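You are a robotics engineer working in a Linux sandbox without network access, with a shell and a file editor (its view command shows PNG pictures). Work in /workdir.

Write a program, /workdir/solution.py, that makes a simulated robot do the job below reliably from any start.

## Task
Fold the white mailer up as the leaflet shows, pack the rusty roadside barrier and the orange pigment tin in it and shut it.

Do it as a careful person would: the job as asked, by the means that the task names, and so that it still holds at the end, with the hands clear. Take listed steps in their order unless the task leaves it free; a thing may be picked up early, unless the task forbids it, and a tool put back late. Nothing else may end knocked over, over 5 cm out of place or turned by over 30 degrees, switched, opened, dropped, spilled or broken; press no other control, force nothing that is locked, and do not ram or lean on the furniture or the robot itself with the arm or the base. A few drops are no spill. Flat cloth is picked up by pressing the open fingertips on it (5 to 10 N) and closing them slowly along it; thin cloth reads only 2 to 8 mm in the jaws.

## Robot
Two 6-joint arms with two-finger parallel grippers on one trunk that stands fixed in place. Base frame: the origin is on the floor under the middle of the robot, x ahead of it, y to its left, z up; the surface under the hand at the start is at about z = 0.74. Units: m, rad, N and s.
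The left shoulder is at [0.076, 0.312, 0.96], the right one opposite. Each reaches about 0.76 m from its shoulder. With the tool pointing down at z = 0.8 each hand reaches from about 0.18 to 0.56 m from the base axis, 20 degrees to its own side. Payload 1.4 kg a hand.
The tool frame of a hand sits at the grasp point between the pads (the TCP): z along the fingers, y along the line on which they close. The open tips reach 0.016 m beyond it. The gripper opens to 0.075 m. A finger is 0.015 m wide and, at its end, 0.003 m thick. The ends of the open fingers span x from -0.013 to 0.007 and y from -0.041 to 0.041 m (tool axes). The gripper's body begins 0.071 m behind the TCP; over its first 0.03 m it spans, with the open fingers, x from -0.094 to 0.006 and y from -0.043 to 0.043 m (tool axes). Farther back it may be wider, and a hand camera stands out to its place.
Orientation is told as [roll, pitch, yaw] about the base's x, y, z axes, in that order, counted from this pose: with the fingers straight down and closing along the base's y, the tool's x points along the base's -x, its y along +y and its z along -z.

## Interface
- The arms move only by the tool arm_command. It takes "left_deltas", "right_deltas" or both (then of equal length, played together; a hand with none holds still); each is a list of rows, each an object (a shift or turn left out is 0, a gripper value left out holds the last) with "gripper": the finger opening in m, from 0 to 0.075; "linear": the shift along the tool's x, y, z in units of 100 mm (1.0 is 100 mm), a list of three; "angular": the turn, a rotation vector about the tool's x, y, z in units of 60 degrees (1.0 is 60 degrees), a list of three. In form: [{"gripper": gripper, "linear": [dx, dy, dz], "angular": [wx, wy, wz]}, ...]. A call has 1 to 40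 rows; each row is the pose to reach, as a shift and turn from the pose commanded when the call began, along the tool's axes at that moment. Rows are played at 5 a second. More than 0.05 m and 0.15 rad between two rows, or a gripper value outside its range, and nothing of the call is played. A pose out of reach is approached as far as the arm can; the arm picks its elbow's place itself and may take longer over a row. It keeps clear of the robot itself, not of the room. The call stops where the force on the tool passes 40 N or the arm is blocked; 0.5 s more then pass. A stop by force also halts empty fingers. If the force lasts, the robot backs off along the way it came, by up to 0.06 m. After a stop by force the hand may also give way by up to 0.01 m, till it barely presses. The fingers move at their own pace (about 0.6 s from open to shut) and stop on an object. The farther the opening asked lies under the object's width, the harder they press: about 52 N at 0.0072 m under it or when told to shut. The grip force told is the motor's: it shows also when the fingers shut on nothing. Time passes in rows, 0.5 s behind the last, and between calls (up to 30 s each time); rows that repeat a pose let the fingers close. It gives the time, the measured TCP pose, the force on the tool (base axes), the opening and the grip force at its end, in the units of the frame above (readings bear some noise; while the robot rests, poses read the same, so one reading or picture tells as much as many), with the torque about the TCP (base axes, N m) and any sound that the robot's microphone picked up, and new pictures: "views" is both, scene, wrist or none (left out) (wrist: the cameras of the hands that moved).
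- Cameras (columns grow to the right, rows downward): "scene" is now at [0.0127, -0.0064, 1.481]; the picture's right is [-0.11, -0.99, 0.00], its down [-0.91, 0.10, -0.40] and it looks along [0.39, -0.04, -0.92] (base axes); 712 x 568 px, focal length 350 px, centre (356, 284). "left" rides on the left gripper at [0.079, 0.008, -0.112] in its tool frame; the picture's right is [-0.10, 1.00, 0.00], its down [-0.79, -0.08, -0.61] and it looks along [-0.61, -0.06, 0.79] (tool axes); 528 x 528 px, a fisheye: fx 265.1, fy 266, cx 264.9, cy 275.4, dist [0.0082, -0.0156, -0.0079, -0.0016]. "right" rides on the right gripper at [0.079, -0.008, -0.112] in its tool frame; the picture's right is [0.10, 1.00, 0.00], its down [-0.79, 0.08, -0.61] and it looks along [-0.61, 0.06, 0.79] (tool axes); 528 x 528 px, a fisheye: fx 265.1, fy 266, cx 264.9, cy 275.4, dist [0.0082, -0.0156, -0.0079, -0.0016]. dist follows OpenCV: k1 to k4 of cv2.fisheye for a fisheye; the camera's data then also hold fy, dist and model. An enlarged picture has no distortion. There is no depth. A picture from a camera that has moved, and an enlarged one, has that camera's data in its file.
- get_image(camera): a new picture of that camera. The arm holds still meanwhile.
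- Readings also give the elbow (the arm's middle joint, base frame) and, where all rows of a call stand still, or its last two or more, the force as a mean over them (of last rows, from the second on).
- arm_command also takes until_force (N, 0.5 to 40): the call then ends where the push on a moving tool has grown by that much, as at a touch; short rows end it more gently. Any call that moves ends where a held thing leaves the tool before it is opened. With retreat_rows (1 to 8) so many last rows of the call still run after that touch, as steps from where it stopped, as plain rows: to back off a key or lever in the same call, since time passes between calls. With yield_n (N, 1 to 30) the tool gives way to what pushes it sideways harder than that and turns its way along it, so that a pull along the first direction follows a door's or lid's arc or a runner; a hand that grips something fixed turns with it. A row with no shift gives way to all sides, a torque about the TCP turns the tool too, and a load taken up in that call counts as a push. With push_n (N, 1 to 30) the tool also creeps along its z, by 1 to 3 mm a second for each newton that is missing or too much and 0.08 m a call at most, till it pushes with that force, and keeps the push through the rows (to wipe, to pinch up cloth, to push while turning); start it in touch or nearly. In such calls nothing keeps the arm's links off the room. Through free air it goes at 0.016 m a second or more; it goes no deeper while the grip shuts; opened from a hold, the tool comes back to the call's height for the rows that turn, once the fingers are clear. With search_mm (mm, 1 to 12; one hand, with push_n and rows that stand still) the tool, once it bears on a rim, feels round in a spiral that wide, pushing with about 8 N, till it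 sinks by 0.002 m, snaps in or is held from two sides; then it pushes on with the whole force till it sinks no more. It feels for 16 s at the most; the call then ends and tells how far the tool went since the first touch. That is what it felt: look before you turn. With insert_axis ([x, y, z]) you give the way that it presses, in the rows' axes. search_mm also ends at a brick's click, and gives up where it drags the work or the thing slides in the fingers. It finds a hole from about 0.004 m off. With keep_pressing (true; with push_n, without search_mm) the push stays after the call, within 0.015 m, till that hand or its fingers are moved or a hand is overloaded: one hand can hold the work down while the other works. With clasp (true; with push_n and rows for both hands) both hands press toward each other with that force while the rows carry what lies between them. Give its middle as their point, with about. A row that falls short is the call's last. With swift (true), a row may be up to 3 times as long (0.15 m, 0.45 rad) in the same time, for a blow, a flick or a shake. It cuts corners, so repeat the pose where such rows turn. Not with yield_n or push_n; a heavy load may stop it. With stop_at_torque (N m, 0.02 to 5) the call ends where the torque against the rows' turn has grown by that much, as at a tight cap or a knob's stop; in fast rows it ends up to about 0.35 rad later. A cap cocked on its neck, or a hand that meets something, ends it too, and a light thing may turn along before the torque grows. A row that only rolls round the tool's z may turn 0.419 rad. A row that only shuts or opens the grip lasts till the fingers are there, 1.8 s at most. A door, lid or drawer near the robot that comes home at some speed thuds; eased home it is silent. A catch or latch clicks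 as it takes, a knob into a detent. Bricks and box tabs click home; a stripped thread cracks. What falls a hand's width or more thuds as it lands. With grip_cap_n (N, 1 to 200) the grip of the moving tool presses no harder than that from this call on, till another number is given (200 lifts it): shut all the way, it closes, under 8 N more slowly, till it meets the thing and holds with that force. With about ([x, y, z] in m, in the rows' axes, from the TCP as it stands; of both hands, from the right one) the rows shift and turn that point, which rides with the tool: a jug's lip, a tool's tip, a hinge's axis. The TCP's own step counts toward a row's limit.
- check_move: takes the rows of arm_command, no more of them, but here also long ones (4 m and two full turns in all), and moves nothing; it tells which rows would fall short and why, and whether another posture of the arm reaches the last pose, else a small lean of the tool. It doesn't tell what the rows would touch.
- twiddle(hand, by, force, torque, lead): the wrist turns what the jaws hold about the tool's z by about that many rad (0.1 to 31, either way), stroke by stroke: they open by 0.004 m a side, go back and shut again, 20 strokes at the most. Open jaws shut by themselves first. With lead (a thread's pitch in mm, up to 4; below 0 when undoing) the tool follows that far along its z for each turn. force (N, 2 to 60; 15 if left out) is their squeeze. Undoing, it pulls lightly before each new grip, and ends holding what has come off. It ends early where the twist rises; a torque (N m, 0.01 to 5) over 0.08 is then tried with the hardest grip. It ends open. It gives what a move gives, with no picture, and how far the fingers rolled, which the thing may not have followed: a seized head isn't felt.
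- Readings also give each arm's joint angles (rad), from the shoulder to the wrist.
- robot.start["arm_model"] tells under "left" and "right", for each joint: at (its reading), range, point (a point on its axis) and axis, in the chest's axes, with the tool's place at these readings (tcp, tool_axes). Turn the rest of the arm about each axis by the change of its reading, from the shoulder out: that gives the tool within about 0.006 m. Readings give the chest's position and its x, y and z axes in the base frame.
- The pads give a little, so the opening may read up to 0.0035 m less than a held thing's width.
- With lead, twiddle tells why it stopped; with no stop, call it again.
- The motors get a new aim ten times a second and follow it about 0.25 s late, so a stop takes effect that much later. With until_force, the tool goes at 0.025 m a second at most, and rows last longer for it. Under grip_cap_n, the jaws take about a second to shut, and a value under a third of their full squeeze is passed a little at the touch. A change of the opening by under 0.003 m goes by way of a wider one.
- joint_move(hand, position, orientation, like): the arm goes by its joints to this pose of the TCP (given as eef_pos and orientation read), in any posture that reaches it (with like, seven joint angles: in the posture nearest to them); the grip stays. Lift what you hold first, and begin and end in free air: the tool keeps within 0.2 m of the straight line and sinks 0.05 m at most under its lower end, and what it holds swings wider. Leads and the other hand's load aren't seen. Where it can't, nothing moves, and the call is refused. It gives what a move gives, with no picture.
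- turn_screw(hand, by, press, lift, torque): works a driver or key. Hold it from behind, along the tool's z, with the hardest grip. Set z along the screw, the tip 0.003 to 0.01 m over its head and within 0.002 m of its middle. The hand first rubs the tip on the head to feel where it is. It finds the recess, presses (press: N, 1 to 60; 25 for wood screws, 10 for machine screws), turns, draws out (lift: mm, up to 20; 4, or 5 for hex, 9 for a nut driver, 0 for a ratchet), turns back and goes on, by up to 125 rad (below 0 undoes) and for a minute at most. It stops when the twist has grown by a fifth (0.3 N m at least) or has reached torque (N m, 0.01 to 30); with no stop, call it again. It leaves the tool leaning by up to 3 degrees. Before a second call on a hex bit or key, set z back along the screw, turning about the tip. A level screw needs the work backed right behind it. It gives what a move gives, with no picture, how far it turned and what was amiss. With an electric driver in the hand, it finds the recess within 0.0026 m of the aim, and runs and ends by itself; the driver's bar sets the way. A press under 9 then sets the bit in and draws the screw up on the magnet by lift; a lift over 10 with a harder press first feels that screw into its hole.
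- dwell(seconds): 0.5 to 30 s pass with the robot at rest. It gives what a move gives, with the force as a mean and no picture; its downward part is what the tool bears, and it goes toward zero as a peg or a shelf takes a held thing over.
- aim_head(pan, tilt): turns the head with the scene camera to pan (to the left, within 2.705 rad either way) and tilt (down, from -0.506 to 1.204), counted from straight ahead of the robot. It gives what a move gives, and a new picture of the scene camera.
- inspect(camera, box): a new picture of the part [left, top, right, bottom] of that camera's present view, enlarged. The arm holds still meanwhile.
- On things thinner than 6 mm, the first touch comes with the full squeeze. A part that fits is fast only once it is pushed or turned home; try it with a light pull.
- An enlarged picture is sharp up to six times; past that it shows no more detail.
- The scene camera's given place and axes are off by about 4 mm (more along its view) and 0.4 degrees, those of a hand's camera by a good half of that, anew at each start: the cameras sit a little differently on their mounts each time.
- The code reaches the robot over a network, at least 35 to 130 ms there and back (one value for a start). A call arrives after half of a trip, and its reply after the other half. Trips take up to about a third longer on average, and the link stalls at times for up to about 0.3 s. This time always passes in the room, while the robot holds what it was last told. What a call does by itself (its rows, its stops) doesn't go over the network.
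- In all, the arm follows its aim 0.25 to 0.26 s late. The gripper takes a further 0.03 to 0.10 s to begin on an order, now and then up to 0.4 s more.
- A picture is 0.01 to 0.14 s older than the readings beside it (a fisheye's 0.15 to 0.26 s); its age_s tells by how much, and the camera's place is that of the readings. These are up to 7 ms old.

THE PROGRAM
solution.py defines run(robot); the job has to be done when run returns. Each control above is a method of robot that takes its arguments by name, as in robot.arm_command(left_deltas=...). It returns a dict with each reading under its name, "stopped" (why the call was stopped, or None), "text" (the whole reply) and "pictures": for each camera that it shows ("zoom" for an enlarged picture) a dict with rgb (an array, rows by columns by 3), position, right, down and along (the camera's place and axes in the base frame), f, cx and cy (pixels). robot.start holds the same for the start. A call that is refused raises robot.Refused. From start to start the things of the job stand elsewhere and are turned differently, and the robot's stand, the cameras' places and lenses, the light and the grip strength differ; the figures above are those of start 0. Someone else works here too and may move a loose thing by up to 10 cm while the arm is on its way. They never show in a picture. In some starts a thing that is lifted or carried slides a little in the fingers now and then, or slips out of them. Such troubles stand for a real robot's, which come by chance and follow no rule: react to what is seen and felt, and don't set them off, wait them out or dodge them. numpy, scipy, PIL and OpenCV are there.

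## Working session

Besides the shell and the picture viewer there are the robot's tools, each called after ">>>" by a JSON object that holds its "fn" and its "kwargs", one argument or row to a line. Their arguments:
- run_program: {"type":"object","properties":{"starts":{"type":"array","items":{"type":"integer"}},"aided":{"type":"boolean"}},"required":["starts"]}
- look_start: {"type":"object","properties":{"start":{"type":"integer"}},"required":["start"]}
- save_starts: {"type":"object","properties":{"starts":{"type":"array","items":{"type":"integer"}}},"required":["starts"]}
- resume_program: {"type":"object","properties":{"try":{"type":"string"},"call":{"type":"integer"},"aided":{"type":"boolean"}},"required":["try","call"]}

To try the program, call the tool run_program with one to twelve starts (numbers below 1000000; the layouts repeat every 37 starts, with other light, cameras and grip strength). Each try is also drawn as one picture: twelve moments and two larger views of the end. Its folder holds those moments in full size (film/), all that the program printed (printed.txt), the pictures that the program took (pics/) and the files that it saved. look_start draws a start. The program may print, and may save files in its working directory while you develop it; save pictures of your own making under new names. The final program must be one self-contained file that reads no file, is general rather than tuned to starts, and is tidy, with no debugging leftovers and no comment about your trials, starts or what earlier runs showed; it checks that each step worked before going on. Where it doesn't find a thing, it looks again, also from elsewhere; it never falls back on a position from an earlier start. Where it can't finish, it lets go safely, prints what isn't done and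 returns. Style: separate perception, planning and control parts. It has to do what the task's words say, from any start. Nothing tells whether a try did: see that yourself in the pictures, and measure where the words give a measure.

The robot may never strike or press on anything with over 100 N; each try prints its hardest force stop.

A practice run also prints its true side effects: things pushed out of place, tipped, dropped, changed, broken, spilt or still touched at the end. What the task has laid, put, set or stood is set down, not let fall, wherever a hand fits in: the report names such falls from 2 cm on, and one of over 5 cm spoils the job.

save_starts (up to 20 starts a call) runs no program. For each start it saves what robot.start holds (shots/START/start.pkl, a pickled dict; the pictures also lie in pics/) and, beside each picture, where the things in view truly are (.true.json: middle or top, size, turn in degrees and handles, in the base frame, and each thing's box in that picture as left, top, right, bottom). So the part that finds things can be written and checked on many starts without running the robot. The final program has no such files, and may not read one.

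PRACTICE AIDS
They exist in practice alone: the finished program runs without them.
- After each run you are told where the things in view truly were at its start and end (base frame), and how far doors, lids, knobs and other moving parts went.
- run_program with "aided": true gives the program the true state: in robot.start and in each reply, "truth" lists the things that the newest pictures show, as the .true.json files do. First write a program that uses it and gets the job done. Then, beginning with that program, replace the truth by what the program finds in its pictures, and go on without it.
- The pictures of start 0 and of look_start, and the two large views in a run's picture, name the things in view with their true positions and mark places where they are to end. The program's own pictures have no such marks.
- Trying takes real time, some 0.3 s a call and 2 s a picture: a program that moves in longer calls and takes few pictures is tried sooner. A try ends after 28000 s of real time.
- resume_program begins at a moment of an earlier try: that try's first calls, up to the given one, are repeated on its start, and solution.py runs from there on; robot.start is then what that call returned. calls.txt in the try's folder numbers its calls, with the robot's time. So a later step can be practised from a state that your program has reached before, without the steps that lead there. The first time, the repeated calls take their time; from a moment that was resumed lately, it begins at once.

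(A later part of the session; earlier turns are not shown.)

>>> {"fn": "run_program", "kwargs": {
  "starts": [26,27,28,29,30,31,32,33,34,35,36]
}}

```text
start 26: the program ran to its end; ended at 1835 s after 721 calls; force stops 1, the hardest at 40 N; side effects: none; picture: runs/070_start26/film.png
truly, at the start (base frame, m): white mailer middle [0.446, 0.207, 0.741], turned -86.0 degrees; rusty roadside barrier middle [0.539, -0.147, 0.752], turned -162.0 degrees; white mailer inside top [0.45, 0.207, 0.743], turned -86.0 degrees; orange pigment tin middle [0.582, -0.244, 0.749], turned 53.0 degrees; green rag middle [0.427, -0.474, 0.761], its own corners [[0.432, -0.414, 0.742], [0.345, -0.449, 0.742], [0.502, -0.453, 0.764], [0.529, -0.462, 0.741]], 24% lying open; white mailer left inner wall middle [0.431, 0.408, 0.741], turned to 0.0 degrees (shut 90.0, open 0.0); white mailer left wall top middle [0.433, 0.373, 0.741], turned to 0.0 degrees (shut 90.0, open 0.0); white mailer left front ear middle [0.344, 0.322, 0.741], turned to -0.0 degrees (shut 90.0, open 0.0); white mailer left outer wall middle [0.436, 0.337, 0.741], turned to 0.0 degrees (shut 90.0, open 0.0); white mailer left back ear middle [0.529, 0.336, 0.741], turned to 0.0 degrees (shut 90.0, open 0.0); white mailer front wall middle [0.352, 0.2, 0.741], turned to 0.0 degrees (shut 90.0, open 0.0)
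truly, at the end (base frame, m): white mailer middle [0.372, 0.039, 0.741], turned -93.0 degrees; green rag middle [0.427, -0.474, 0.761], its own corners [[0.432, -0.414, 0.742], [0.345, -0.449, 0.742], [0.502, -0.453, 0.764], [0.529, -0.462, 0.741]], 24% lying open
truly, parts that move: white mailer left inner wall turns from 90 (shut) to 0 (open) degrees: 0 at the start, 0 to 138.4 on the way, 89.7 at the end; white mailer left wall top turns from 90 (shut) to 0 (open) degrees: 0 at the start, -0.6 to 90.5 on the way, 89.7 at the end; white mailer left front ear turns from 90 (shut) to 0 (open) degrees: -0 at the start, -77.2 to 147.8 on the way, 89.5 at the end; white mailer left outer wall turns from 90 (shut) to 0 (open) degrees: 0 at the start, -0.2 to 90.4 on the way, 89.5 at the end; white mailer left back ear turns from 90 (shut) to 0 (open) degrees: 0 at the start, 0 to 96.6 on the way, 89.5 at the end; white mailer front wall turns from 90 (shut) to 0 (open) degrees: 0 at the start, 0 to 162.4 on the way, 88.6 at the end; white mailer back wall turns from 90 (shut) to 0 (open) degrees: -0 at the start, -0.6 to 89 on the way, 85.4 at the end; white mailer right outer wall turns from 90 (shut) to 0 (open) degrees: 0 at the start, -0.2 to 90.4 on the way, 89.6 at the end
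Done: find the things.
Done: learn the errors of arms and cameras.
Done: set the goods aside.
Looking again, as the front slipped from the fingertips.
Done: raise the edges of the blank.
Done: fold the back wall and its ears.
Done: fold the front wall and its ears.
Looking again, as the mailer doesn't look as expected.
Done: roll the right side in.
Done: roll the left side in.
Looking again, as the mailer has moved.
Done: pack the barrier and the tin.
Done: fold the wings of the lid.
Done: shut the lid.
The mailer is folded, packed and shut.

start 27: the program ran to its end; ended at 1463 s after 590 calls; force stops 1, the hardest at 40 N; side effects: none; picture: runs/070_start27/film.png
truly, at the start (base frame, m): white mailer middle [0.42, 0.178, 0.741], turned -76.0 degrees; rusty roadside barrier middle [0.508, -0.155, 0.752], turned 93.0 degrees; white mailer inside top [0.424, 0.179, 0.743], turned -76.0 degrees; orange pigment tin middle [0.398, -0.15, 0.749], turned -3.0 degrees; green rag middle [0.327, -0.524, 0.761], its own corners [[0.332, -0.464, 0.742], [0.245, -0.499, 0.742], [0.402, -0.503, 0.764], [0.429, -0.512, 0.741]], 24% lying open; white mailer front wall middle [0.329, 0.155, 0.741], turned to 0.0 degrees (shut 90.0, open 0.0); white mailer left front ear middle [0.301, 0.274, 0.741], turned to -0.0 degrees (shut 90.0, open 0.0); white mailer left outer wall middle [0.388, 0.305, 0.741], turned to 0.0 degrees (shut 90.0, open 0.0); white mailer right front ear middle [0.36, 0.037, 0.741], turned to -0.0 degrees (shut 90.0, open 0.0); white mailer left wall top middle [0.38, 0.34, 0.741], turned to 0.0 degrees (shut 90.0, open 0.0); white mailer left inner wall middle [0.371, 0.374, 0.741], turned to 0.0 degrees (shut 90.0,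 open 0.0); white mailer right outer wall middle [0.452, 0.051, 0.741], turned to 0.0 degrees (shut 90.0, open 0.0); white mailer back wall middle [0.512, 0.201, 0.741], turned to -0.0 degrees (shut 90.0, open 0.0); white mailer left back ear middle [0.48, 0.319, 0.741], turned to 0.0 degrees (shut 90.0, open 0.0); white mailer right wall top middle [0.461, 0.016, 0.741], turned to 0.0 degrees (shut 90.0, open 0.0); orange t-shirt middle [0.572, -0.572, 0.784], its own corners (two of the hem, then the upper outer ends) [[0.478, -0.581, 0.743], [0.582, -0.553, 0.742], [0.491, -0.701, 0.752], [0.503, -0.513, 0.741]], the middle of its top edge [0.682, -0.605, 0.745], 12% lying open
truly, at the end (base frame, m): white mailer middle [0.385, 0.017, 0.741], turned -97.0 degrees; green rag middle [0.327, -0.524, 0.761], its own corners [[0.332, -0.464, 0.742], [0.245, -0.499, 0.742], [0.402, -0.503, 0.764], [0.429, -0.512, 0.741]], 24% lying open
truly, parts that move: white mailer front wall turns from 90 (shut) to 0 (open) degrees: 0 at the start, 0 to 158 on the way, 88.2 at the end; white mailer left front ear turns from 90 (shut) to 0 (open) degrees: -0 at the start, -60 to 146.8 on the way, 89.5 at the end; white mailer left outer wall turns from 90 (shut) to 0 (open) degrees: 0 at the start, -0.3 to 90.5 on the way, 89.5 at the end; white mailer right front ear turns from 90 (shut) to 0 (open) degrees: -0 at the start, -60 to 146.3 on the way, 89.5 at the end; white mailer left wall top turns from 90 (shut) to 0 (open) degrees: 0 at the start, -0.6 to 90.9 on the way, 89.7 at the end; white mailer left inner wall turns from 90 (shut) to 0 (open) degrees: 0 at the start, 0 to 135.6 on the way, 89.6 at the end; white mailer right outer wall turns from 90 (shut) to 0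 (open) degrees: 0 at the start, -0.1 to 90.5 on the way, 89.5 at the end; white mailer back wall turns from 90 (shut) to 0 (open) degrees: -0 at the start, -0.4 to 88.3 on the way, 84.4 at the end
Done: find the things.
Done: learn the errors of arms and cameras.
Done: set the goods aside.
Done: raise the edges of the blank.
Done: fold the back wall and its ears.
Done: fold the front wall and its ears.
Done: roll the right side in.
Done: roll the left side in.
Done: pack the barrier and the tin.
Done: fold the wings of the lid.
Done: shut the lid.
The mailer is folded, packed and shut.

start 28: the program ran to its end; ended at 1662 s after 697 calls; force stops 1, the hardest at 40 N; side effects: none; picture: runs/070_start28/film.png
truly, at the start (base frame, m): white mailer middle [0.368, 0.103, 0.741], turned -48.0 degrees; rusty roadside barrier middle [0.316, -0.256, 0.752], turned 69.0 degrees; white mailer inside top [0.371, 0.105, 0.743], turned -48.0 degrees; orange pigment tin middle [0.437, -0.244, 0.749], turned -76.0 degrees; white mailer front wall middle [0.298, 0.04, 0.741], turned to 0.0 degrees (shut 90.0, open 0.0); white mailer left outer wall middle [0.281, 0.2, 0.741], turned to 0.0 degrees (shut 90.0, open 0.0); white mailer left front ear middle [0.218, 0.132, 0.741], turned to -0.0 degrees (shut 90.0, open 0.0); white mailer right front ear middle [0.381, -0.051, 0.741], turned to -0.0 degrees (shut 90.0, open 0.0); white mailer left wall top middle [0.257, 0.227, 0.741], turned to 0.0 degrees (shut 90.0, open 0.0); white mailer back wall middle [0.439, 0.165, 0.741], turned to -0.0 degrees (shut 90.0, open 0.0); white mailer left back ear middle [0.356, 0.256, 0.741], turned to 0.0 degrees (shut 90.0, open 0.0); white mailer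 left inner wall middle [0.234, 0.253, 0.741], turned to 0.0 degrees (shut 90.0, open 0.0); white mailer right outer wall middle [0.455, 0.005, 0.741], turned to 0.0 degrees (shut 90.0, open 0.0); white mailer right inner wall middle [0.503, -0.048, 0.741], turned to 0.0 degrees (shut 90.0, open 0.0); white mailer right wall top middle [0.479, -0.022, 0.741], turned to 0.0 degrees (shut 90.0, open 0.0); white mailer right back ear middle [0.519, 0.073, 0.741], turned to 0.0 degrees (shut 90.0, open 0.0)
truly, at the end (base frame, m): white mailer middle [0.388, 0.017, 0.741], turned -100.0 degrees; green rag middle [0.327, -0.524, 0.761], its own corners [[0.332, -0.464, 0.742], [0.245, -0.499, 0.742], [0.402, -0.503, 0.764], [0.429, -0.512, 0.741]], 24% lying open
truly, parts that move: white mailer front wall turns from 90 (shut) to 0 (open) degrees: 0 at the start, 0 to 162.1 on the way, 88.3 at the end; white mailer left outer wall turns from 90 (shut) to 0 (open) degrees: 0 at the start, -0.2 to 90.5 on the way, 89.5 at the end; white mailer left front ear turns from 90 (shut) to 0 (open) degrees: -0 at the start, -75.9 to 148.7 on the way, 89.5 at the end; white mailer right front ear turns from 90 (shut) to 0 (open) degrees: -0 at the start, -75.9 to 142.2 on the way, 89.5 at the end; white mailer left wall top turns from 90 (shut) to 0 (open) degrees: 0 at the start, -0.6 to 90.9 on the way, 90.1 at the end; white mailer back wall turns from 90 (shut) to 0 (open) degrees: -0 at the start, -0.3 to 88.8 on the way, 84.5 at the end; white mailer left back ear turns from 90 (shut) to 0 (open) degrees: 0 at the start, 0 to 96.1 on the way, 89.5 at the end; white mailer left inner wall turns from 90 (shut) to 0 (open) degrees: 0 at the start, -0.1 to 138.4 on the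 way, 89.2 at the end
Done: find the things.
Done: learn the errors of arms and cameras.
Done: set the goods aside.
Looking again, as the front slipped from the fingertips.
Looking again, as the front slipped from the fingertips.
Done: raise the edges of the blank.
Done: fold the back wall and its ears.
Done: fold the front wall and its ears.
Done: roll the right side in.
Done: roll the left side in.
Looking again, as the mailer has moved.
Done: pack the barrier and the tin.
Done: fold the wings of the lid.
Done: shut the lid.
The mailer is folded, packed and shut.

start 29: the program ran to its end; ended at 1184 s after 462 calls; force stops 0; side effects: none; picture: runs/070_start29/film.png
truly, at the start (base frame, m): white mailer middle [0.305, 0.262, 0.741], turned -101.0 degrees; rusty roadside barrier middle [0.327, -0.122, 0.752], turned 5.0 degrees; white mailer inside top [0.309, 0.262, 0.743], turned -101.0 degrees; orange pigment tin middle [0.48, -0.069, 0.749], turned 74.0 degrees; green rag middle [0.327, -0.424, 0.761], its own corners [[0.332, -0.363, 0.742], [0.245, -0.399, 0.742], [0.402, -0.403, 0.764], [0.429, -0.412, 0.741]], 24% lying open; white mailer front wall middle [0.213, 0.28, 0.741], turned to 0.0 degrees (shut 90.0, open 0.0); white mailer back wall middle [0.398, 0.245, 0.741], turned to -0.0 degrees (shut 90.0, open 0.0); white mailer left outer wall middle [0.33, 0.391, 0.741], turned to 0.0 degrees (shut 90.0, open 0.0); white mailer left front ear middle [0.237, 0.4, 0.741], turned to -0.0 degrees (shut 90.0, open 0.0); white mailer right outer wall middle [0.281, 0.134, 0.741], turned to 0.0 degrees (shut 90.0, open 0.0); white mailer right front ear middle [0.191, 0.16, 0.741], turned to -0.0 degrees (shut 90.0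, open 0.0); white mailer left wall top middle [0.337, 0.426, 0.741], turned to 0.0 degrees (shut 90.0, open 0.0); white mailer left back ear middle [0.419, 0.365, 0.741], turned to 0.0 degrees (shut 90.0, open 0.0); white mailer right back ear middle [0.373, 0.125, 0.741], turned to 0.0 degrees (shut 90.0, open 0.0); white mailer right wall top middle [0.274, 0.098, 0.741], turned to 0.0 degrees (shut 90.0, open 0.0); white mailer left inner wall middle [0.343, 0.461, 0.741], turned to 0.0 degrees (shut 90.0, open 0.0)
truly, at the end (base frame, m): white mailer middle [0.41, 0.118, 0.741], turned -90.0 degrees; rusty roadside barrier middle [0.341, -0.276, 0.752], turned -23.0 degrees; white mailer inside top [0.414, 0.118, 0.743], turned -90.0 degrees; orange pigment tin middle [0.497, -0.276, 0.749], turned 9.0 degrees; green rag middle [0.327, -0.424, 0.761], its own corners [[0.332, -0.363, 0.742], [0.245, -0.399, 0.742], [0.402, -0.403, 0.764], [0.429, -0.412, 0.741]], 24% lying open; white mailer left inner wall middle [0.411, 0.312, 0.764], turned to 43.0 degrees (shut 90.0, open 0.0); white mailer left wall top middle [0.411, 0.285, 0.742], turned to 0.5 degrees (shut 90.0, open 0.0); white mailer left front ear middle [0.373, 0.219, 0.775], turned to 77.7 degrees (shut 90.0, open 0.0)
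truly, parts that move: white mailer front wall turns from 90 (shut) to 0 (open) degrees: 0 at the start, 0 to 162.4 on the way, 85 at the end; white mailer back wall turns from 90 (shut) to 0 (open) degrees: -0 at the start, -0.3 to 87.9 on the way, 84.1 at the end; white mailer left outer wall turns from 90 (shut) to 0 (open) degrees: 0 at the start, -0.2 to 0.5 on the way, 0.4 at the end; white mailer left front ear turns from 90 (shut) to 0 (open) degrees: -0 at the start, -77 to 140.1 on the way, 77.7 at the end; white mailer right outer wall turns from 90 (shut) to 0 (open) degrees: 0 at the start, -0.2 to 90.5 on the way, 89.5 at the end; white mailer right front ear turns from 90 (shut) to 0 (open) degrees: -0 at the start, -77 to 144.8 on the way, 89.5 at the end; white mailer left wall top turns from 90 (shut) to 0 (open) degrees: 0 at the start, 0 to 10.8 on the way, 0.5 at the end; white mailer left back ear turns from 90 (shut) to 0 (open) degrees: 0 at the start, 0 to 96.1 on the way, 71.8 at the end
Done: find the things.
Done: learn the errors of arms and cameras.
Done: set the goods aside.
Done: raise the edges of the blank.
Done: fold the back wall and its ears.
Done: fold the front wall and its ears.
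Looking again, as the mailer doesn't look as expected.
Stopped: the mailer isn't to be seen. Not done: roll the right side in; roll the left side in; pack the barrier and the tin; fold the wings of the lid; shut the lid.

start 30: the program ran to its end; ended at 1165 s after 434 calls; force stops 0; side effects: none; picture: runs/070_start30/film.png
truly, at the start (base frame, m): white mailer middle [0.418, 0.203, 0.741], turned -101.0 degrees; rusty roadside barrier middle [0.543, -0.25, 0.752], turned -156.0 degrees; white mailer inside top [0.422, 0.203, 0.743], turned -101.0 degrees; orange pigment tin middle [0.555, -0.049, 0.749], turned -62.0 degrees; white mailer front wall middle [0.326, 0.22, 0.741], turned to 0.0 degrees (shut 90.0, open 0.0); white mailer right front ear middle [0.304, 0.1, 0.741], turned to -0.0 degrees (shut 90.0, open 0.0); white mailer right outer wall middle [0.394, 0.075, 0.741], turned to 0.0 degrees (shut 90.0, open 0.0); white mailer left front ear middle [0.349, 0.341, 0.741], turned to -0.0 degrees (shut 90.0, open 0.0); white mailer right wall top middle [0.387, 0.039, 0.741], turned to 0.0 degrees (shut 90.0, open 0.0); white mailer back wall middle [0.511, 0.186, 0.741], turned to -0.0 degrees (shut 90.0, open 0.0); green rag middle [0.427, -0.474, 0.761], its own corners [[0.432, -0.413, 0.742], [0.345, -0.449, 0.742], [0.502, -0.453, 0.764], [0.529, -0.461, 0.741]], 24% lying open; white mailer left outer wall middle [0.442, 0.332, 0.741], turned to 0.0 degrees (shut 90.0, open 0.0); white mailer right back ear middle [0.487, 0.066, 0.741], turned to 0.0 degrees (shut 90.0, open 0.0); white mailer right inner wall middle [0.381, 0.005, 0.741], turned to 0.0 degrees (shut 90.0, open 0.0); white mailer left wall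 top middle [0.449, 0.367, 0.741], turned to 0.0 degrees (shut 90.0, open 0.0); white mailer left back ear middle [0.532, 0.307, 0.741], turned to 0.0 degrees (shut 90.0, open 0.0)
truly, at the end (base frame, m): white mailer middle [0.42, 0.106, 0.741], turned -93.0 degrees; rusty roadside barrier middle [0.543, -0.25, 0.752], turned -156.0 degrees; white mailer inside top [0.424, 0.106, 0.743], turned -93.0 degrees; orange pigment tin middle [0.565, -0.328, 0.749], turned -94.0 degrees; green rag middle [0.427, -0.474, 0.761], its own corners [[0.432, -0.413, 0.742], [0.345, -0.449, 0.742], [0.502, -0.453, 0.764], [0.529, -0.461, 0.741]], 24% lying open; white mailer left inner wall middle [0.43, 0.299, 0.764], turned to 44.6 degrees (shut 90.0, open 0.0)
truly, parts that move: white mailer front wall turns from 90 (shut) to 0 (open) degrees: 0 at the start, 0 to 156.3 on the way, 84.2 at the end; white mailer right front ear turns from 90 (shut) to 0 (open) degrees: -0 at the start, -54.4 to 146.9 on the way, 89.5 at the end; white mailer right outer wall turns from 90 (shut) to 0 (open) degrees: 0 at the start, -0.2 to 90.5 on the way, 89.6 at the end; white mailer left front ear turns from 90 (shut) to 0 (open) degrees: -0 at the start, -54.4 to 153.1 on the way, 83 at the end; white mailer right wall top turns from 90 (shut) to 0 (open) degrees: 0 at the start, 0 to 91.3 on the way, 85 at the end; white mailer back wall turns from 90 (shut) to 0 (open) degrees: -0 at the start, -0.2 to 88.8 on the way, 83.8 at the end; white mailer left outer wall turns from 90 (shut) to 0 (open) degrees: 0 at the start, -0.2 to 0.6 on the way, 0.1 at the end; white mailer right back ear turns from 90 (shut) to 0 (open) degrees: 0 at the start, 0 to 97 on the way, 89.8 at the end
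Done: find the things.
Done: learn the errors of arms and cameras.
Done: set the goods aside.
Done: raise the edges of the blank.
Done: fold the back wall and its ears.
Done: fold the front wall and its ears.
Looking again, as the mailer doesn't look as expected.
Stopped: the mailer isn't to be seen. Not done: roll the right side in; roll the left side in; pack the barrier and the tin; fold the wings of the lid; shut the lid.

start 31: the program ran to its end; ended at 1548 s after 662 calls; force stops 0; side effects: none; picture: runs/070_start31/film.png
truly, at the start (base frame, m): white mailer middle [0.391, 0.23, 0.741], turned -72.0 degrees; rusty roadside barrier middle [0.315, -0.066, 0.752], turned 129.0 degrees; white mailer inside top [0.395, 0.231, 0.743], turned -72.0 degrees; orange pigment tin middle [0.567, -0.003, 0.749], turned -128.0 degrees; green rag middle [0.377, -0.374, 0.761], its own corners [[0.382, -0.313, 0.742], [0.295, -0.349, 0.742], [0.452, -0.353, 0.764], [0.479, -0.362, 0.741]], 24% lying open; white mailer left outer wall middle [0.351, 0.355, 0.741], turned to 0.0 degrees (shut 90.0, open 0.0); white mailer left wall top middle [0.341, 0.389, 0.741], turned to 0.0 degrees (shut 90.0, open 0.0); white mailer left inner wall middle [0.33, 0.422, 0.741], turned to 0.0 degrees (shut 90.0, open 0.0); white mailer left back ear middle [0.442, 0.375, 0.741], turned to 0.0 degrees (shut 90.0, open 0.0); white mailer left front ear middle [0.266, 0.318, 0.741], turned to -0.0 degrees (shut 90.0, open 0.0); white mailer back wall middle [0.481, 0.258, 0.741], turned to -0.0 degrees (shut 90.0, open 0.0); white mailer front wall middle [0.302, 0.201, 0.741], turned to 0.0 degrees (shut 90.0, open 0.0); white mailer left lid wing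 middle [0.536, 0.393, 0.741], turned to 0.0 degrees (shut 90.0, open 0.0); orange t-shirt middle [0.622, -0.422, 0.784], its own corners (two of the hem, then the upper outer ends) [[0.528, -0.43, 0.743], [0.633, -0.403, 0.742], [0.542, -0.551, 0.752], [0.553, -0.363, 0.741]], the middle of its top edge [0.732, -0.454, 0.745], 12% lying open; white mailer lid middle [0.569, 0.286, 0.741], turned to -0.0 degrees (shut 90.0, open 0.0); white mailer right outer wall middle [0.431, 0.105, 0.741], turned to 0.0 degrees (shut 90.0, open 0.0)
truly, at the end (base frame, m): white mailer middle [0.375, 0.081, 0.741], turned -99.0 degrees; green rag middle [0.377, -0.374, 0.761], its own corners [[0.382, -0.313, 0.742], [0.295, -0.349, 0.742], [0.452, -0.353, 0.764], [0.479, -0.362, 0.741]], 24% lying open
truly, parts that move: white mailer left outer wall turns from 90 (shut) to 0 (open) degrees: 0 at the start, -0.2 to 90.4 on the way, 89.5 at the end; white mailer left wall top turns from 90 (shut) to 0 (open) degrees: 0 at the start, -0.4 to 90.8 on the way, 89.7 at the end; white mailer left inner wall turns from 90 (shut) to 0 (open) degrees: 0 at the start, 0 to 137.3 on the way, 89.7 at the end; white mailer left back ear turns from 90 (shut) to 0 (open) degrees: 0 at the start, 0 to 95.1 on the way, 89.5 at the end; white mailer left front ear turns from 90 (shut) to 0 (open) degrees: -0 at the start, -68.4 to 143.5 on the way, 89.5 at the end; white mailer back wall turns from 90 (shut) to 0 (open) degrees: -0 at the start, -0.5 to 88 on the way, 85.8 at the end; white mailer front wall turns from 90 (shut) to 0 (open) degrees: 0 at the start, 0 to 160.6 on the way, 88.6 at the end; white mailer left lid wing turns from 90 (shut) to 0 (open) degrees: 0 at the start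, 0 to 172 on the way, 91.2 at the end
Done: find the things.
Done: learn the errors of arms and cameras.
Done: set the goods aside.
Done: raise the edges of the blank.
Done: fold the back wall and its ears.
Looking again, as the mailer doesn't look as expected.
Looking again, as the mailer doesn't look as expected.
Done: fold the front wall and its ears.
Done: roll the right side in.
Done: roll the left side in.
Looking again, as the mailer doesn't look as expected.
Done: pack the barrier and the tin.
Done: fold the wings of the lid.
Done: shut the lid.
The mailer is folded, packed and shut.

start 32: the program ran to its end; ended at 1768 s after 710 calls; force stops 0; side effects: none; picture: runs/070_start32/film.png
truly, at the start (base frame, m): white mailer middle [0.483, 0.252, 0.741], turned -91.0 degrees; rusty roadside barrier middle [0.47, -0.229, 0.752], turned 178.0 degrees; white mailer inside top [0.487, 0.252, 0.743], turned -91.0 degrees; orange pigment tin middle [0.425, -0.046, 0.749], turned 80.0 degrees; green rag middle [0.427, -0.424, 0.761], its own corners [[0.432, -0.364, 0.742], [0.345, -0.399, 0.742], [0.502, -0.403, 0.764], [0.529, -0.412, 0.741]], 24% lying open; white mailer left front ear middle [0.393, 0.377, 0.742], turned to -0.0 degrees (shut 90.0, open 0.0); orange t-shirt middle [0.672, -0.472, 0.784], its own corners (two of the hem, then the upper outer ends) [[0.578, -0.481, 0.743], [0.682, -0.453, 0.742], [0.591, -0.601, 0.752], [0.603, -0.413, 0.741]], the middle of its top edge [0.782, -0.505, 0.745], 12% lying open; white mailer left inner wall middle [0.487, 0.454, 0.741], turned to 0.0 degrees (shut 90.0, open 0.0); white mailer left wall top middle [0.487, 0.419, 0.741], turned to 0.0 degrees (shut 90.0, open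 0.0); white mailer left outer wall middle [0.486, 0.383, 0.741], turned to -0.0 degrees (shut 90.0, open 0.0); white mailer front wall middle [0.389, 0.254, 0.742], turned to 0.0 degrees (shut 90.0, open 0.0)
truly, at the end (base frame, m): white mailer middle [0.371, 0.034, 0.741], turned -91.0 degrees; green rag middle [0.427, -0.424, 0.761], its own corners [[0.432, -0.364, 0.742], [0.345, -0.399, 0.742], [0.502, -0.403, 0.764], [0.529, -0.412, 0.741]], 24% lying open
truly, parts that move: white mailer left front ear turns from 90 (shut) to 0 (open) degrees: -0 at the start, -74.6 to 144.9 on the way, 89.5 at the end; white mailer left inner wall turns from 90 (shut) to 0 (open) degrees: 0 at the start, -0.4 to 138.6 on the way, 88.9 at the end; white mailer left wall top turns from 90 (shut) to 0 (open) degrees: 0 at the start, -0.3 to 91.4 on the way, 90.5 at the end; white mailer left outer wall turns from 90 (shut) to 0 (open) degrees: -0 at the start, -0.2 to 90.5 on the way, 89.5 at the end; white mailer front wall turns from 90 (shut) to 0 (open) degrees: 0 at the start, 0 to 162 on the way, 87.7 at the end; white mailer right outer wall turns from 90 (shut) to 0 (open) degrees: 0 at the start, -0.3 to 90.5 on the way, 89.5 at the end; white mailer back wall turns from 90 (shut) to 0 (open) degrees: 0 at the start, -0.6 to 89.3 on the way, 84.5 at the end; white mailer right back ear turns from 90 (shut) to 0 (open) degrees: 0 at the start, 0 to 95.1 on the way, 89.5 at the end
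Done: find the things.
Done: learn the errors of arms and cameras.
Done: set the goods aside.
Looking again, as the left inner slipped from the fingertips.
Looking again, as the left back ear slipped from the fingertips.
Looking again, as the front slipped from the fingertips.
Done: raise the edges of the blank.
Done: fold the back wall and its ears.
Looking again, as the mailer doesn't look as expected.
Done: fold the front wall and its ears.
Done: roll the right side in.
Done: roll the left side in.
Done: pack the barrier and the tin.
Done: fold the wings of the lid.
Done: shut the lid.
The mailer is folded, packed and shut.

start 33: the program ran to its end; ended at 1676 s after 680 calls; force stops 2, the hardest at 40 N; side effects: none; picture: runs/070_start33/film.png
truly, at the start (base frame, m): white mailer middle [0.357, 0.297, 0.741], turned -85.0 degrees; rusty roadside barrier middle [0.369, -0.053, 0.752], turned -53.0 degrees; white mailer inside top [0.361, 0.298, 0.743], turned -85.0 degrees; orange pigment tin middle [0.225, -0.126, 0.749], turned -35.0 degrees; green rag middle [0.327, -0.374, 0.761], its own corners [[0.332, -0.314, 0.742], [0.245, -0.349, 0.742], [0.402, -0.353, 0.764], [0.429, -0.362, 0.741]], 24% lying open; white mailer front wall middle [0.264, 0.288, 0.741], turned to 0.0 degrees (shut 90.0, open 0.0); white mailer right front ear middle [0.277, 0.166, 0.741], turned to -0.0 degrees (shut 90.0, open 0.0); white mailer right outer wall middle [0.37, 0.167, 0.741], turned to 0.0 degrees (shut 90.0, open 0.0); white mailer left front ear middle [0.253, 0.41, 0.741], turned to -0.0 degrees (shut 90.0, open 0.0); orange t-shirt middle [0.572, -0.422, 0.784], its own corners (two of the hem, then the upper outer ends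) [[0.478, -0.431, 0.743], [0.582, -0.403, 0.742], [0.491, -0.551, 0.752], [0.503, -0.363, 0.741]], the middle of its top edge [0.682, -0.455, 0.745], 12% lying open; white mailer right wall top middle [0.373, 0.131, 0.741], turned to 0.0 degrees (shut 90.0, open 0.0); white mailer back wall middle [0.451, 0.306, 0.741], turned to -0.0 degrees (shut 90.0, open 0.0); white mailer left outer wall middle [0.345, 0.428, 0.741], turned to 0.0 degrees (shut 90.0, open 0.0); white mailer right back ear middle [0.461, 0.184, 0.741], turned to 0.0 degrees (shut 90.0, open 0.0); white mailer right inner wall middle [0.376, 0.096, 0.741], turned to 0.0 degrees (shut 90.0, open 0.0); white mailer left wall top middle [0.341, 0.463, 0.741], turned to 0.0 degrees (shut 90.0, open 0.0)
truly, at the end (base frame, m): white mailer middle [0.384, 0.082, 0.741], turned -100.0 degrees; green rag middle [0.327, -0.374, 0.761], its own corners [[0.332, -0.314, 0.742], [0.245, -0.349, 0.742], [0.402, -0.353, 0.764], [0.429, -0.362, 0.741]], 24% lying open
truly, parts that move: white mailer front wall turns from 90 (shut) to 0 (open) degrees: 0 at the start, 0 to 162.8 on the way, 88.4 at the end; white mailer right front ear turns from 90 (shut) to 0 (open) degrees: -0 at the start, -78.7 to 135.8 on the way, 89.5 at the end; white mailer right outer wall turns from 90 (shut) to 0 (open) degrees: 0 at the start, -0.2 to 90.5 on the way, 89.6 at the end; white mailer left front ear turns from 90 (shut) to 0 (open) degrees: -0 at the start, -78.7 to 148 on the way, 89.5 at the end; white mailer right wall top turns from 90 (shut) to 0 (open) degrees: 0 at the start, -0.1 to 90.6 on the way, 86.8 at the end; white mailer back wall turns from 90 (shut) to 0 (open) degrees: -0 at the start, -0.2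 to 88.4 on the way, 84.7 at the end; white mailer left outer wall turns from 90 (shut) to 0 (open) degrees: 0 at the start, -0.2 to 90.4 on the way, 89.5 at the end; white mailer right back ear turns from 90 (shut) to 0 (open) degrees: 0 at the start, 0 to 95.7 on the way, 89.5 at the end
Done: find the things.
Done: learn the errors of arms and cameras.
Done: set the goods aside.
Done: raise the edges of the blank.
Done: fold the back wall and its ears.
Looking again, as the mailer doesn't look as expected.
Done: fold the front wall and its ears.
Done: roll the right side in.
Done: roll the left side in.
Looking again, as the mailer has moved.
Done: pack the barrier and the tin.
Done: fold the wings of the lid.
Done: shut the lid.
The mailer is folded, packed and shut.

start 34: the program ran to its end; ended at 1594 s after 654 calls; force stops 1, the hardest at 40 N; side effects: none; picture: runs/070_start34/film.png
truly, at the start (base frame, m): white mailer middle [0.417, 0.218, 0.741], turned -50.0 degrees; rusty roadside barrier middle [0.532, -0.123, 0.752], turned -104.0 degrees; white mailer inside top [0.42, 0.22, 0.743], turned -50.0 degrees; orange pigment tin middle [0.369, -0.117, 0.749], turned 37.0 degrees; green rag middle [0.377, -0.424, 0.761], its own corners [[0.382, -0.363, 0.742], [0.295, -0.399, 0.742], [0.452, -0.403, 0.764], [0.479, -0.412, 0.741]], 24% lying open; white mailer front wall middle [0.345, 0.158, 0.741], turned to 0.0 degrees (shut 90.0, open 0.0); white mailer left front ear middle [0.267, 0.252, 0.741], turned to -0.0 degrees (shut 90.0, open 0.0); white mailer left outer wall middle [0.333, 0.318, 0.741], turned to 0.0 degrees (shut 90.0, open 0.0); white mailer right front ear middle [0.424, 0.065, 0.741], turned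 to -0.0 degrees (shut 90.0, open 0.0); white mailer left wall top middle [0.31, 0.346, 0.741], turned to 0.0 degrees (shut 90.0, open 0.0); white mailer left inner wall middle [0.287, 0.373, 0.741], turned to 0.0 degrees (shut 90.0, open 0.0); white mailer right outer wall middle [0.501, 0.117, 0.741], turned to 0.0 degrees (shut 90.0, open 0.0); white mailer back wall middle [0.489, 0.278, 0.741], turned to -0.0 degrees (shut 90.0, open 0.0); white mailer left back ear middle [0.41, 0.371, 0.741], turned to 0.0 degrees (shut 90.0, open 0.0); white mailer right wall top middle [0.524, 0.09, 0.741], turned to 0.0 degrees (shut 90.0, open 0.0); white mailer right back ear middle [0.567, 0.183, 0.741], turned to 0.0 degrees (shut 90.0, open 0.0)
truly, at the end (base frame, m): white mailer middle [0.381, 0.015, 0.741], turned -101.0 degrees; green rag middle [0.377, -0.424, 0.761], its own corners [[0.382, -0.363, 0.742], [0.295, -0.399, 0.742], [0.452, -0.403, 0.764], [0.479, -0.412, 0.741]], 24% lying open
truly, parts that move: white mailer front wall turns from 90 (shut) to 0 (open) degrees: 0 at the start, 0 to 162 on the way, 88.8 at the end; white mailer left front ear turns from 90 (shut) to 0 (open) degrees: -0 at the start, -76.2 to 142.4 on the way, 89.5 at the end; white mailer left outer wall turns from 90 (shut) to 0 (open) degrees: 0 at the start, -0.2 to 90.5 on the way, 89.6 at the end; white mailer right front ear turns from 90 (shut) to 0 (open) degrees: -0 at the start, -76.2 to 130.2 on the way, 89.5 at the end; white mailer left wall top turns from 90 (shut) to 0 (open) degrees: 0 at the start, -0.9 to 91.4 on the way, 90.5 at the end; white mailer left inner wall turns from 90 (shut) to 0 (open) degrees: 0 at the start, -0.3 to 136.5 on the way,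 88.9 at the end; white mailer right outer wall turns from 90 (shut) to 0 (open) degrees: 0 at the start, -0.2 to 90.5 on the way, 89.6 at the end; white mailer back wall turns from 90 (shut) to 0 (open) degrees: -0 at the start, -0.6 to 88.5 on the way, 84.5 at the end
Done: find the things.
Done: learn the errors of arms and cameras.
Done: set the goods aside.
Done: raise the edges of the blank.
Done: fold the back wall and its ears.
Looking again, as the mailer doesn't look as expected.
Done: fold the front wall and its ears.
Done: roll the right side in.
Done: roll the left side in.
Done: pack the barrier and the tin.
Done: fold the wings of the lid.
Done: shut the lid.
The mailer is folded, packed and shut.

start 35: the program ran to its end; ended at 1547 s after 611 calls; force stops 0; side effects: none; picture: runs/070_start35/film.png
truly, at the start (base frame, m): white mailer middle [0.42, 0.28, 0.741], turned -101.0 degrees; rusty roadside barrier middle [0.446, -0.103, 0.752], turned -28.0 degrees; white mailer inside top [0.424, 0.279, 0.743], turned -101.0 degrees; orange pigment tin middle [0.423, -0.004, 0.749], turned 68.0 degrees; green rag middle [0.377, -0.424, 0.761], its own corners [[0.382, -0.364, 0.742], [0.295, -0.399, 0.742], [0.452, -0.403, 0.764], [0.479, -0.412, 0.741]], 24% lying open; white mailer left front ear middle [0.352, 0.418, 0.741], turned to -0.0 degrees (shut 90.0, open 0.0); white mailer front wall middle [0.328, 0.298, 0.741], turned to 0.0 degrees (shut 90.0, open 0.0); white mailer left inner wall middle [0.458, 0.479, 0.741], turned to 0.0 degrees (shut 90.0, open 0.0); white mailer left wall top middle [0.451, 0.444, 0.741], turned to 0.0 degrees (shut 90.0, open 0.0); white mailer left outer wall middle [0.445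, 0.409, 0.741], turned to 0.0 degrees (shut 90.0, open 0.0); orange t-shirt middle [0.622, -0.472, 0.784], its own corners (two of the hem, then the upper outer ends) [[0.528, -0.481, 0.743], [0.632, -0.453, 0.742], [0.541, -0.601, 0.752], [0.553, -0.413, 0.741]], the middle of its top edge [0.732, -0.505, 0.745], 12% lying open; white mailer right front ear middle [0.306, 0.177, 0.741], turned to -0.0 degrees (shut 90.0, open 0.0); white mailer left back ear middle [0.534, 0.383, 0.741], turned to 0.0 degrees (shut 90.0, open 0.0)
truly, at the end (base frame, m): white mailer middle [0.392, 0.012, 0.741], turned -98.0 degrees; green rag middle [0.377, -0.424, 0.761], its own corners [[0.382, -0.364, 0.742], [0.295, -0.399, 0.742], [0.452, -0.403, 0.764], [0.479, -0.412, 0.741]], 24% lying open
truly, parts that move: white mailer left front ear turns from 90 (shut) to 0 (open) degrees: -0 at the start, -67.3 to 148.9 on the way, 89.5 at the end; white mailer front wall turns from 90 (shut) to 0 (open) degrees: 0 at the start, 0 to 160.4 on the way, 87.8 at the end; white mailer left inner wall turns from 90 (shut) to 0 (open) degrees: 0 at the start, -0.1 to 136.5 on the way, 89.4 at the end; white mailer left wall top turns from 90 (shut) to 0 (open) degrees: 0 at the start, 0 to 91 on the way, 89.9 at the end; white mailer left outer wall turns from 90 (shut) to 0 (open) degrees: 0 at the start, -0.3 to 90.5 on the way, 89.5 at the end; white mailer right front ear turns from 90 (shut) to 0 (open) degrees: -0 at the start, -67.3 to 141.7 on the way, 89.5 at the end; white mailer left back ear turns from 90 (shut) to 0 (open) degrees: 0 at the start, 0 to 95.8 on the way, 89.5 at the end; white mailer back wall turns from 90 (shut) to 0 (open) degrees: -0 at the start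, -0.3 to 88.9 on the way, 84.5 at the end
Done: find the things.
Done: learn the errors of arms and cameras.
Done: set the goods aside.
Done: raise the edges of the blank.
Done: fold the back wall and its ears.
Looking again, as the mailer doesn't look as expected.
Done: fold the front wall and its ears.
Done: roll the right side in.
Done: roll the left side in.
Done: pack the barrier and the tin.
Done: fold the wings of the lid.
Done: shut the lid.
The mailer is folded, packed and shut.

start 36: the program ran to its end; ended at 1579 s after 635 calls; force stops 0; side effects: none; picture: runs/070_start36/film.png
truly, at the start (base frame, m): white mailer middle [0.554, 0.342, 0.741], turned 156.0 degrees; rusty roadside barrier middle [0.505, -0.149, 0.752], turned 32.0 degrees; white mailer inside top [0.552, 0.338, 0.743], turned 156.0 degrees; orange pigment tin middle [0.585, 0.014, 0.749], turned 136.0 degrees; green rag middle [0.427, -0.374, 0.761], its own corners [[0.432, -0.314, 0.742], [0.345, -0.349, 0.742], [0.502, -0.353, 0.764], [0.529, -0.362, 0.741]], 24% lying open; white mailer right inner wall middle [0.37, 0.426, 0.741], turned to 0.0 degrees (shut 90.0, open 0.0); white mailer right wall top middle [0.402, 0.411, 0.741], turned to 0.0 degrees (shut 90.0, open 0.0); white mailer right outer wall middle [0.435, 0.396, 0.741], turned to 0.0 degrees (shut 90.0, open 0.0); white mailer right front ear middle [0.481, 0.477, 0.741], turned to -0.0 degrees (shut 90.0, open 0.0); white mailer right back ear middle [0.404, 0.308, 0.741], turned to 0.0 degrees (shut 90.0, open 0.0); orange t-shirt middle [0.672, -0.422, 0.784], its own corners (two of the hem, then the upper outer ends) [[0.578, -0.431, 0.743], [0.682, -0.403, 0.742], [0.591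, -0.551, 0.752], [0.603, -0.363, 0.741]], the middle of its top edge [0.782, -0.455, 0.745], 12% lying open; white mailer right lid wing middle [0.375, 0.217, 0.741], turned to 0.0 degrees (shut 90.0, open 0.0)
truly, at the end (base frame, m): white mailer middle [0.381, 0.086, 0.741], turned -98.0 degrees; green rag middle [0.427, -0.374, 0.761], its own corners [[0.432, -0.314, 0.742], [0.345, -0.349, 0.742], [0.502, -0.353, 0.764], [0.529, -0.362, 0.741]], 24% lying open
truly, parts that move: white mailer right inner wall turns from 90 (shut) to 0 (open) degrees: 0 at the start, -0.8 to 136.2 on the way, 90.8 at the end; white mailer right wall top turns from 90 (shut) to 0 (open) degrees: 0 at the start, -0.5 to 91.6 on the way, 88.5 at the end; white mailer right outer wall turns from 90 (shut) to 0 (open) degrees: 0 at the start, -0.3 to 90.5 on the way, 89.5 at the end; white mailer right front ear turns from 90 (shut) to 0 (open) degrees: -0 at the start, -66.4 to 143.2 on the way, 89.5 at the end; white mailer right back ear turns from 90 (shut) to 0 (open) degrees: 0 at the start, 0 to 95.6 on the way, 89.5 at the end; white mailer right lid wing turns from 90 (shut) to 0 (open) degrees: 0 at the start, 0 to 172 on the way, 89.5 at the end; white mailer back wall turns from 90 (shut) to 0 (open) degrees: -0 at the start, -0.3 to 88.5 on the way, 84.6 at the end; white mailer front wall turns from 90 (shut) to 0 (open) degrees: 0 at the start, 0 to 160.2 on the way, 87.9 at the end
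Done: find the things.
Done: learn the errors of arms and cameras.
Done: set the goods aside.
Done: raise the edges of the blank.
Done: fold the back wall and its ears.
Done: fold the front wall and its ears.
Done: roll the right side in.
Done: roll the left side in.
Looking again, as the mailer has moved.
Done: pack the barrier and the tin.
Done: fold the wings of the lid.
Done: shut the lid.
The mailer is folded, packed and shut.
```

```bash
cd /workdir; grep -n "possible_states" -n dev/*.py; sed -n 1,200p dev/work.py
```

```text
dev/job.py:255:                self.look(plan.hand, guesses=self.possible_states())
dev/skills.py:169:        self.look(hand, guesses=self.possible_states())
dev/t32.py:11:    for state,unsure in J.possible_states():
dev/work.py:182:    def possible_states(self):
dev/work.py:199:            for state, unsure in self.possible_states():


# ----------------------------------------------------------------------------------------------------------------------
# The job: looking, skills, and the steps of the leaflet
# ----------------------------------------------------------------------------------------------------------------------

HEAD_TURNS = (0.0, 1.15), (0.3, 1.1), (-0.3, 1.1), (0.0, 1.2)


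class Stuck(Exception):
    """A step can't be done."""


class Astray(Exception):
    """Things aren't as a stroke took them to be."""


def other(hand):
    return HANDS[1 - HANDS.index(hand)]


class Workplace:
    """What the robot knows of the table, and its ways to look and to get about."""

    def __init__(self, robot):
        self.hands, self.room = Hands(robot), Room()
        self.eyes, self.planner = Eyes(robot, self.hands), Planner(self.room, {hand: self.hands[hand].kin for hand in HANDS})
        self.mailer = self.wood = self.holding = None
        self.unsure, self.calibrated = {}, False

    def obstacle(self, hand):
        """The other arm as it stands."""
        arm = self.hands[other(hand)]
        return arm_balls(arm.kin, arm.angles(), arm.width), RADII

    def go(self, hand, q, opening, load=None):
        arm = self.hands[hand]
        way = self.planner.route(hand, arm.target, q, max(opening, arm.width), self.mailer, self.obstacle(hand), load)
        if way is None:
            raise Stuck(f"the {hand} hand finds no free way")
        if not self.hands.travel(hand, way, opening):
            raise Astray(f"the {hand} hand was stopped on its way")

    def go_to(self, hand, step, load=None):
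        self.hands[hand].shift = np.zeros(3)
        self.go(hand, self.hands[hand].goal(step)[0], step.opening, load)

    def park(self, hand):
        kin = self.hands[hand].kin
        q = kin.inverse(np.array([0.17, 0.55 * kin.side, 1.0]), rot(UP, 0.9 * kin.side) @ DOWN)[0]
        if np.abs(q - self.hands[hand].target).max() > 0.2:
            self.go(hand, q, OPEN)

    def survey(self):
        """Finds the table, the blank, the leaflet and the goods with the arms out of the way."""
        for hand in HANDS:
            self.park(hand)
        for pan, tilt in HEAD_TURNS:
            view = self.eyes.scene(pan, tilt)
            top = Overhead(view, (0.1, -0.6), (0.95, 0.75), 0.005)
            self.wood = wood_colour(top)
            found = [] if self.wood is None else find_mailer(view, self.wood, Mailer([0.4, 0.15, TABLE], np.eye(3)))
            if found:
                self.mailer = found[0]
                break
        else:
            raise Stuck("the flat mailer isn't to be seen")
        room = self.room
        table = room.near, room.far, room.right, room.left = find_table(top, self.wood)
        room.far = max(room.far, room.near + 0.55)
        leaflet = find_leaflet(top, self.wood, table, covered_by(self.mailer, view, top, 0.02))
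        room.blocks["next table"] = Block((0.6, room.right - 0.33, TABLE), (0.8, 0.6, 0.18))
        room.blocks["leaflet"] = leaflet or leaflet_at(room.near + 0.33, room.right + 0.48, 0.0, 0.5)

    def spot(self, name, view, near, within):
        """One of the goods as a view shows it near this block, or None."""
        inside = self.mailer.encloses(near.centre)
        ground = TABLE + CARD * inside, self.mailer.encloses if inside else self.room.bears
        rough = find_good(name, view, near.centre[:2], within, 0.002, *ground)
        return rough and find_good(name, view, rough.centre[:2], 0.006, 0.001, *ground, rough.yaw + np.radians(np.arange(-3, 4)))

    def find_goods(self, names):
        """Looks for these goods all over the table, with the hands out of the way."""
        room = self.room
        middle, within = np.array([room.near + 0.18, (room.right + room.left) / 2]), np.array([0.2, 0.46])
        for name in names:
            for pan, tilt in HEAD_TURNS:
                view, found = self.eyes.scene(pan, tilt), None
                if name in room.blocks:
                    found = self.spot(name, self.eyes.close_up(room.blocks[name].rim(), 50), room.blocks[name], 0.03)
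                rough = None if found else find_good(name, view, middle, within, 0.0025, TABLE, room.bears)
                found = found or (rough and self.spot(name, self.eyes.close_up(rough.rim(), 50), rough, 0.03))
                if found:
                    room.blocks[name] = found
                    break
            else:
                raise Stuck(f"the {name} isn't to be seen")

    def blank_in_scene(self):
        """The flat blank as the scene camera alone places it, or None if it isn't where it was."""
        view = self.eyes.close_up(rim_of(self.mailer), 25)
        view.spread = np.array([0.001, 0.001, 0.006, 0.002, 0.002, 0.001])
        blank, agreed, expected = fit_mailer(self.mailer, [view], LOOSE, CUT_AT_START)
        return blank if agreed.sum() > 0.6 * expected.sum() else None

    def sight_blank(self, hand):
        """Looks at the flat blank from several sides, and learns the hand's errors from its outline."""
        sights, mounts = [], []
        for q in self.planner.lookouts(hand, self.mailer, 6):
            self.go(hand, q, OPEN)
            view, read = self.eyes.raw(hand)
            mounts += [error for error in [self.eyes.learn_mount(hand, view, read)] if error is not None]
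            sights += filter(None, [self.eyes.sight(hand, view, read, self.mailer)])
            self.eyes.calibrate(hand, sights, np.median(mounts or [np.zeros(3)], 0))
        self.park(hand)
        return len(sights) > 2

    def calibrate(self):
        """Learns the errors of both arms and all cameras; the blank has to lie still meanwhile."""
        for _ in range(4):
            blank = self.blank_in_scene()
            if blank is not None:
                self.mailer = blank
                after = all(map(self.sight_blank, HANDS)) and self.blank_in_scene()
                if after and np.abs(rim_of(after) - rim_of(blank)).max() < 0.005:
                    self.eyes.calibrate_head(blank)
                    self.calibrated = True
                    return self.find_goods(GOODS)
            for hand in HANDS:
                self.eyes.calibrate(hand, [], np.zeros(3))
            self.survey()
        raise Stuck("the flat mailer doesn't lie still")

    def look(self, *hands, unsure=None, guesses=None):
        """Brings the mailer's state up to date, and the places of the hands that look.

        unsure gives the angles between which some creases may be; guesses are other states, each with such angles.
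        """
        views = [self.eyes.wrist(hand) for hand in hands]
        hubs = [view.hub for view in views]
        views.append(self.eyes.close_up(rim_of(self.mailer)))
        self.unsure.update(unsure or {})
        tried = []
        for guess, spans in guesses or [(self.mailer, self.unsure)]:
            seen = [copy.copy(view) for view in views]
            fit = self.eyes.track(guess, seen, spans)
            tried.append((merit(fit), fit[0], seen, guess, spans))
        score, mailer, views, self.mailer, self.unsure = max(tried, key=lambda attempt: attempt[0])
        if score < 0:
            raise Astray("the mailer doesn't look as expected")
        self.mailer, self.unsure = mailer, {}
        for hand, view, hub in zip(hands, views, hubs):
            self.hands[hand].shift = view.hub - hub

    def withdraw(self, hand, wider=14):
        """Opens a hand that is near the mailer a little, and draws it back and up."""
        arm = self.hands[hand]
        p, R = arm.kin.forward(arm.angles())[:2]
        if p[2] < TABLE + 0.11 or self.room.gaps(arm_balls(arm.kin, arm.angles(), arm.width), self.mailer).min() < 3:
            way = [Step(p + shift, R, (0, 0, 0), min(arm.width + wider, OPEN), None)
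                   for shift in (0 * UP, -0.03 * R[:, 2], -0.05 * R[:, 2] + 0.05 * UP)]
            arm.shift = np.zeros(3)
            self.hands.insist(hand, [step for step in way if arm.kin.inverse(step.p, R)[1] > 0] or way[:1], grip_cap_n=200)

    def let_go(self):
        """Ends the hold that one hand has on the mailer; a back wall that only this held up comes down with it."""
        if self.holding:
            hand, steps = self.holding
            self.hands.follow(hand, steps)
            if steps[0].mailer["back"] > steps[-1].mailer["back"] + 10:
                self.mailer = self.mailer.laid(*steps[-1].mailer.pose).folded({"back": steps[-1].mailer["back"]})
        self.holding = None

    def clear_hands(self):
        working = other(self.holding[0]) if self.holding else HANDS[0]
        self.withdraw(working)
        self.let_go()
        self.withdraw(other(working))
        for hand in sorted(HANDS, key=lambda hand: -self.hands[hand].place()[2]):
            self.park(hand)

    def possible_states(self):
        """What the mailer may be like once no hand holds it: states, each with the angles between which creases may be."""
        m = self.mailer
        if m.locked() and m["flap"] > 30:
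            return [(m.lid_at(8, 90), {"lid": (70, 98)}),
                    *((m.lid_at(ajar, 65), {"lid": (75 - ajar, 110 - ajar), "flap": (48, 105)}) for ajar in (48, 82))]
        loose = {name: (sprung_back(m[name]) - 12, m[name] + 20) for name in list(INDEX)[1:] if m[name] > 10}
        states = [(m.upright, {name: span for name in INDEX if (span := self.unsure.get(name, loose.get(name)))})]
        if m["front"] > 60 and m["back"] > 20 and not m.locked():
            states += [(m.folded({"back": 33, "floor": tip}), {}) for tip in (33, 24, 15)]
        return states

    def find_again(self):
        """Takes the hands away and looks for the mailer, first round its last place and then all over the table."""
        self.clear_hands()
        for (pan, tilt), span in zip(HEAD_TURNS[:2] + HEAD_TURNS, [(0.16, 48)] * 2 + [(1.0, 180)] * 4):
            view, fits = self.eyes.scene(pan, tilt), []
            for state, unsure in self.possible_states():
                for guess in find_mailer(view, self.wood, state, 3, *span):
```

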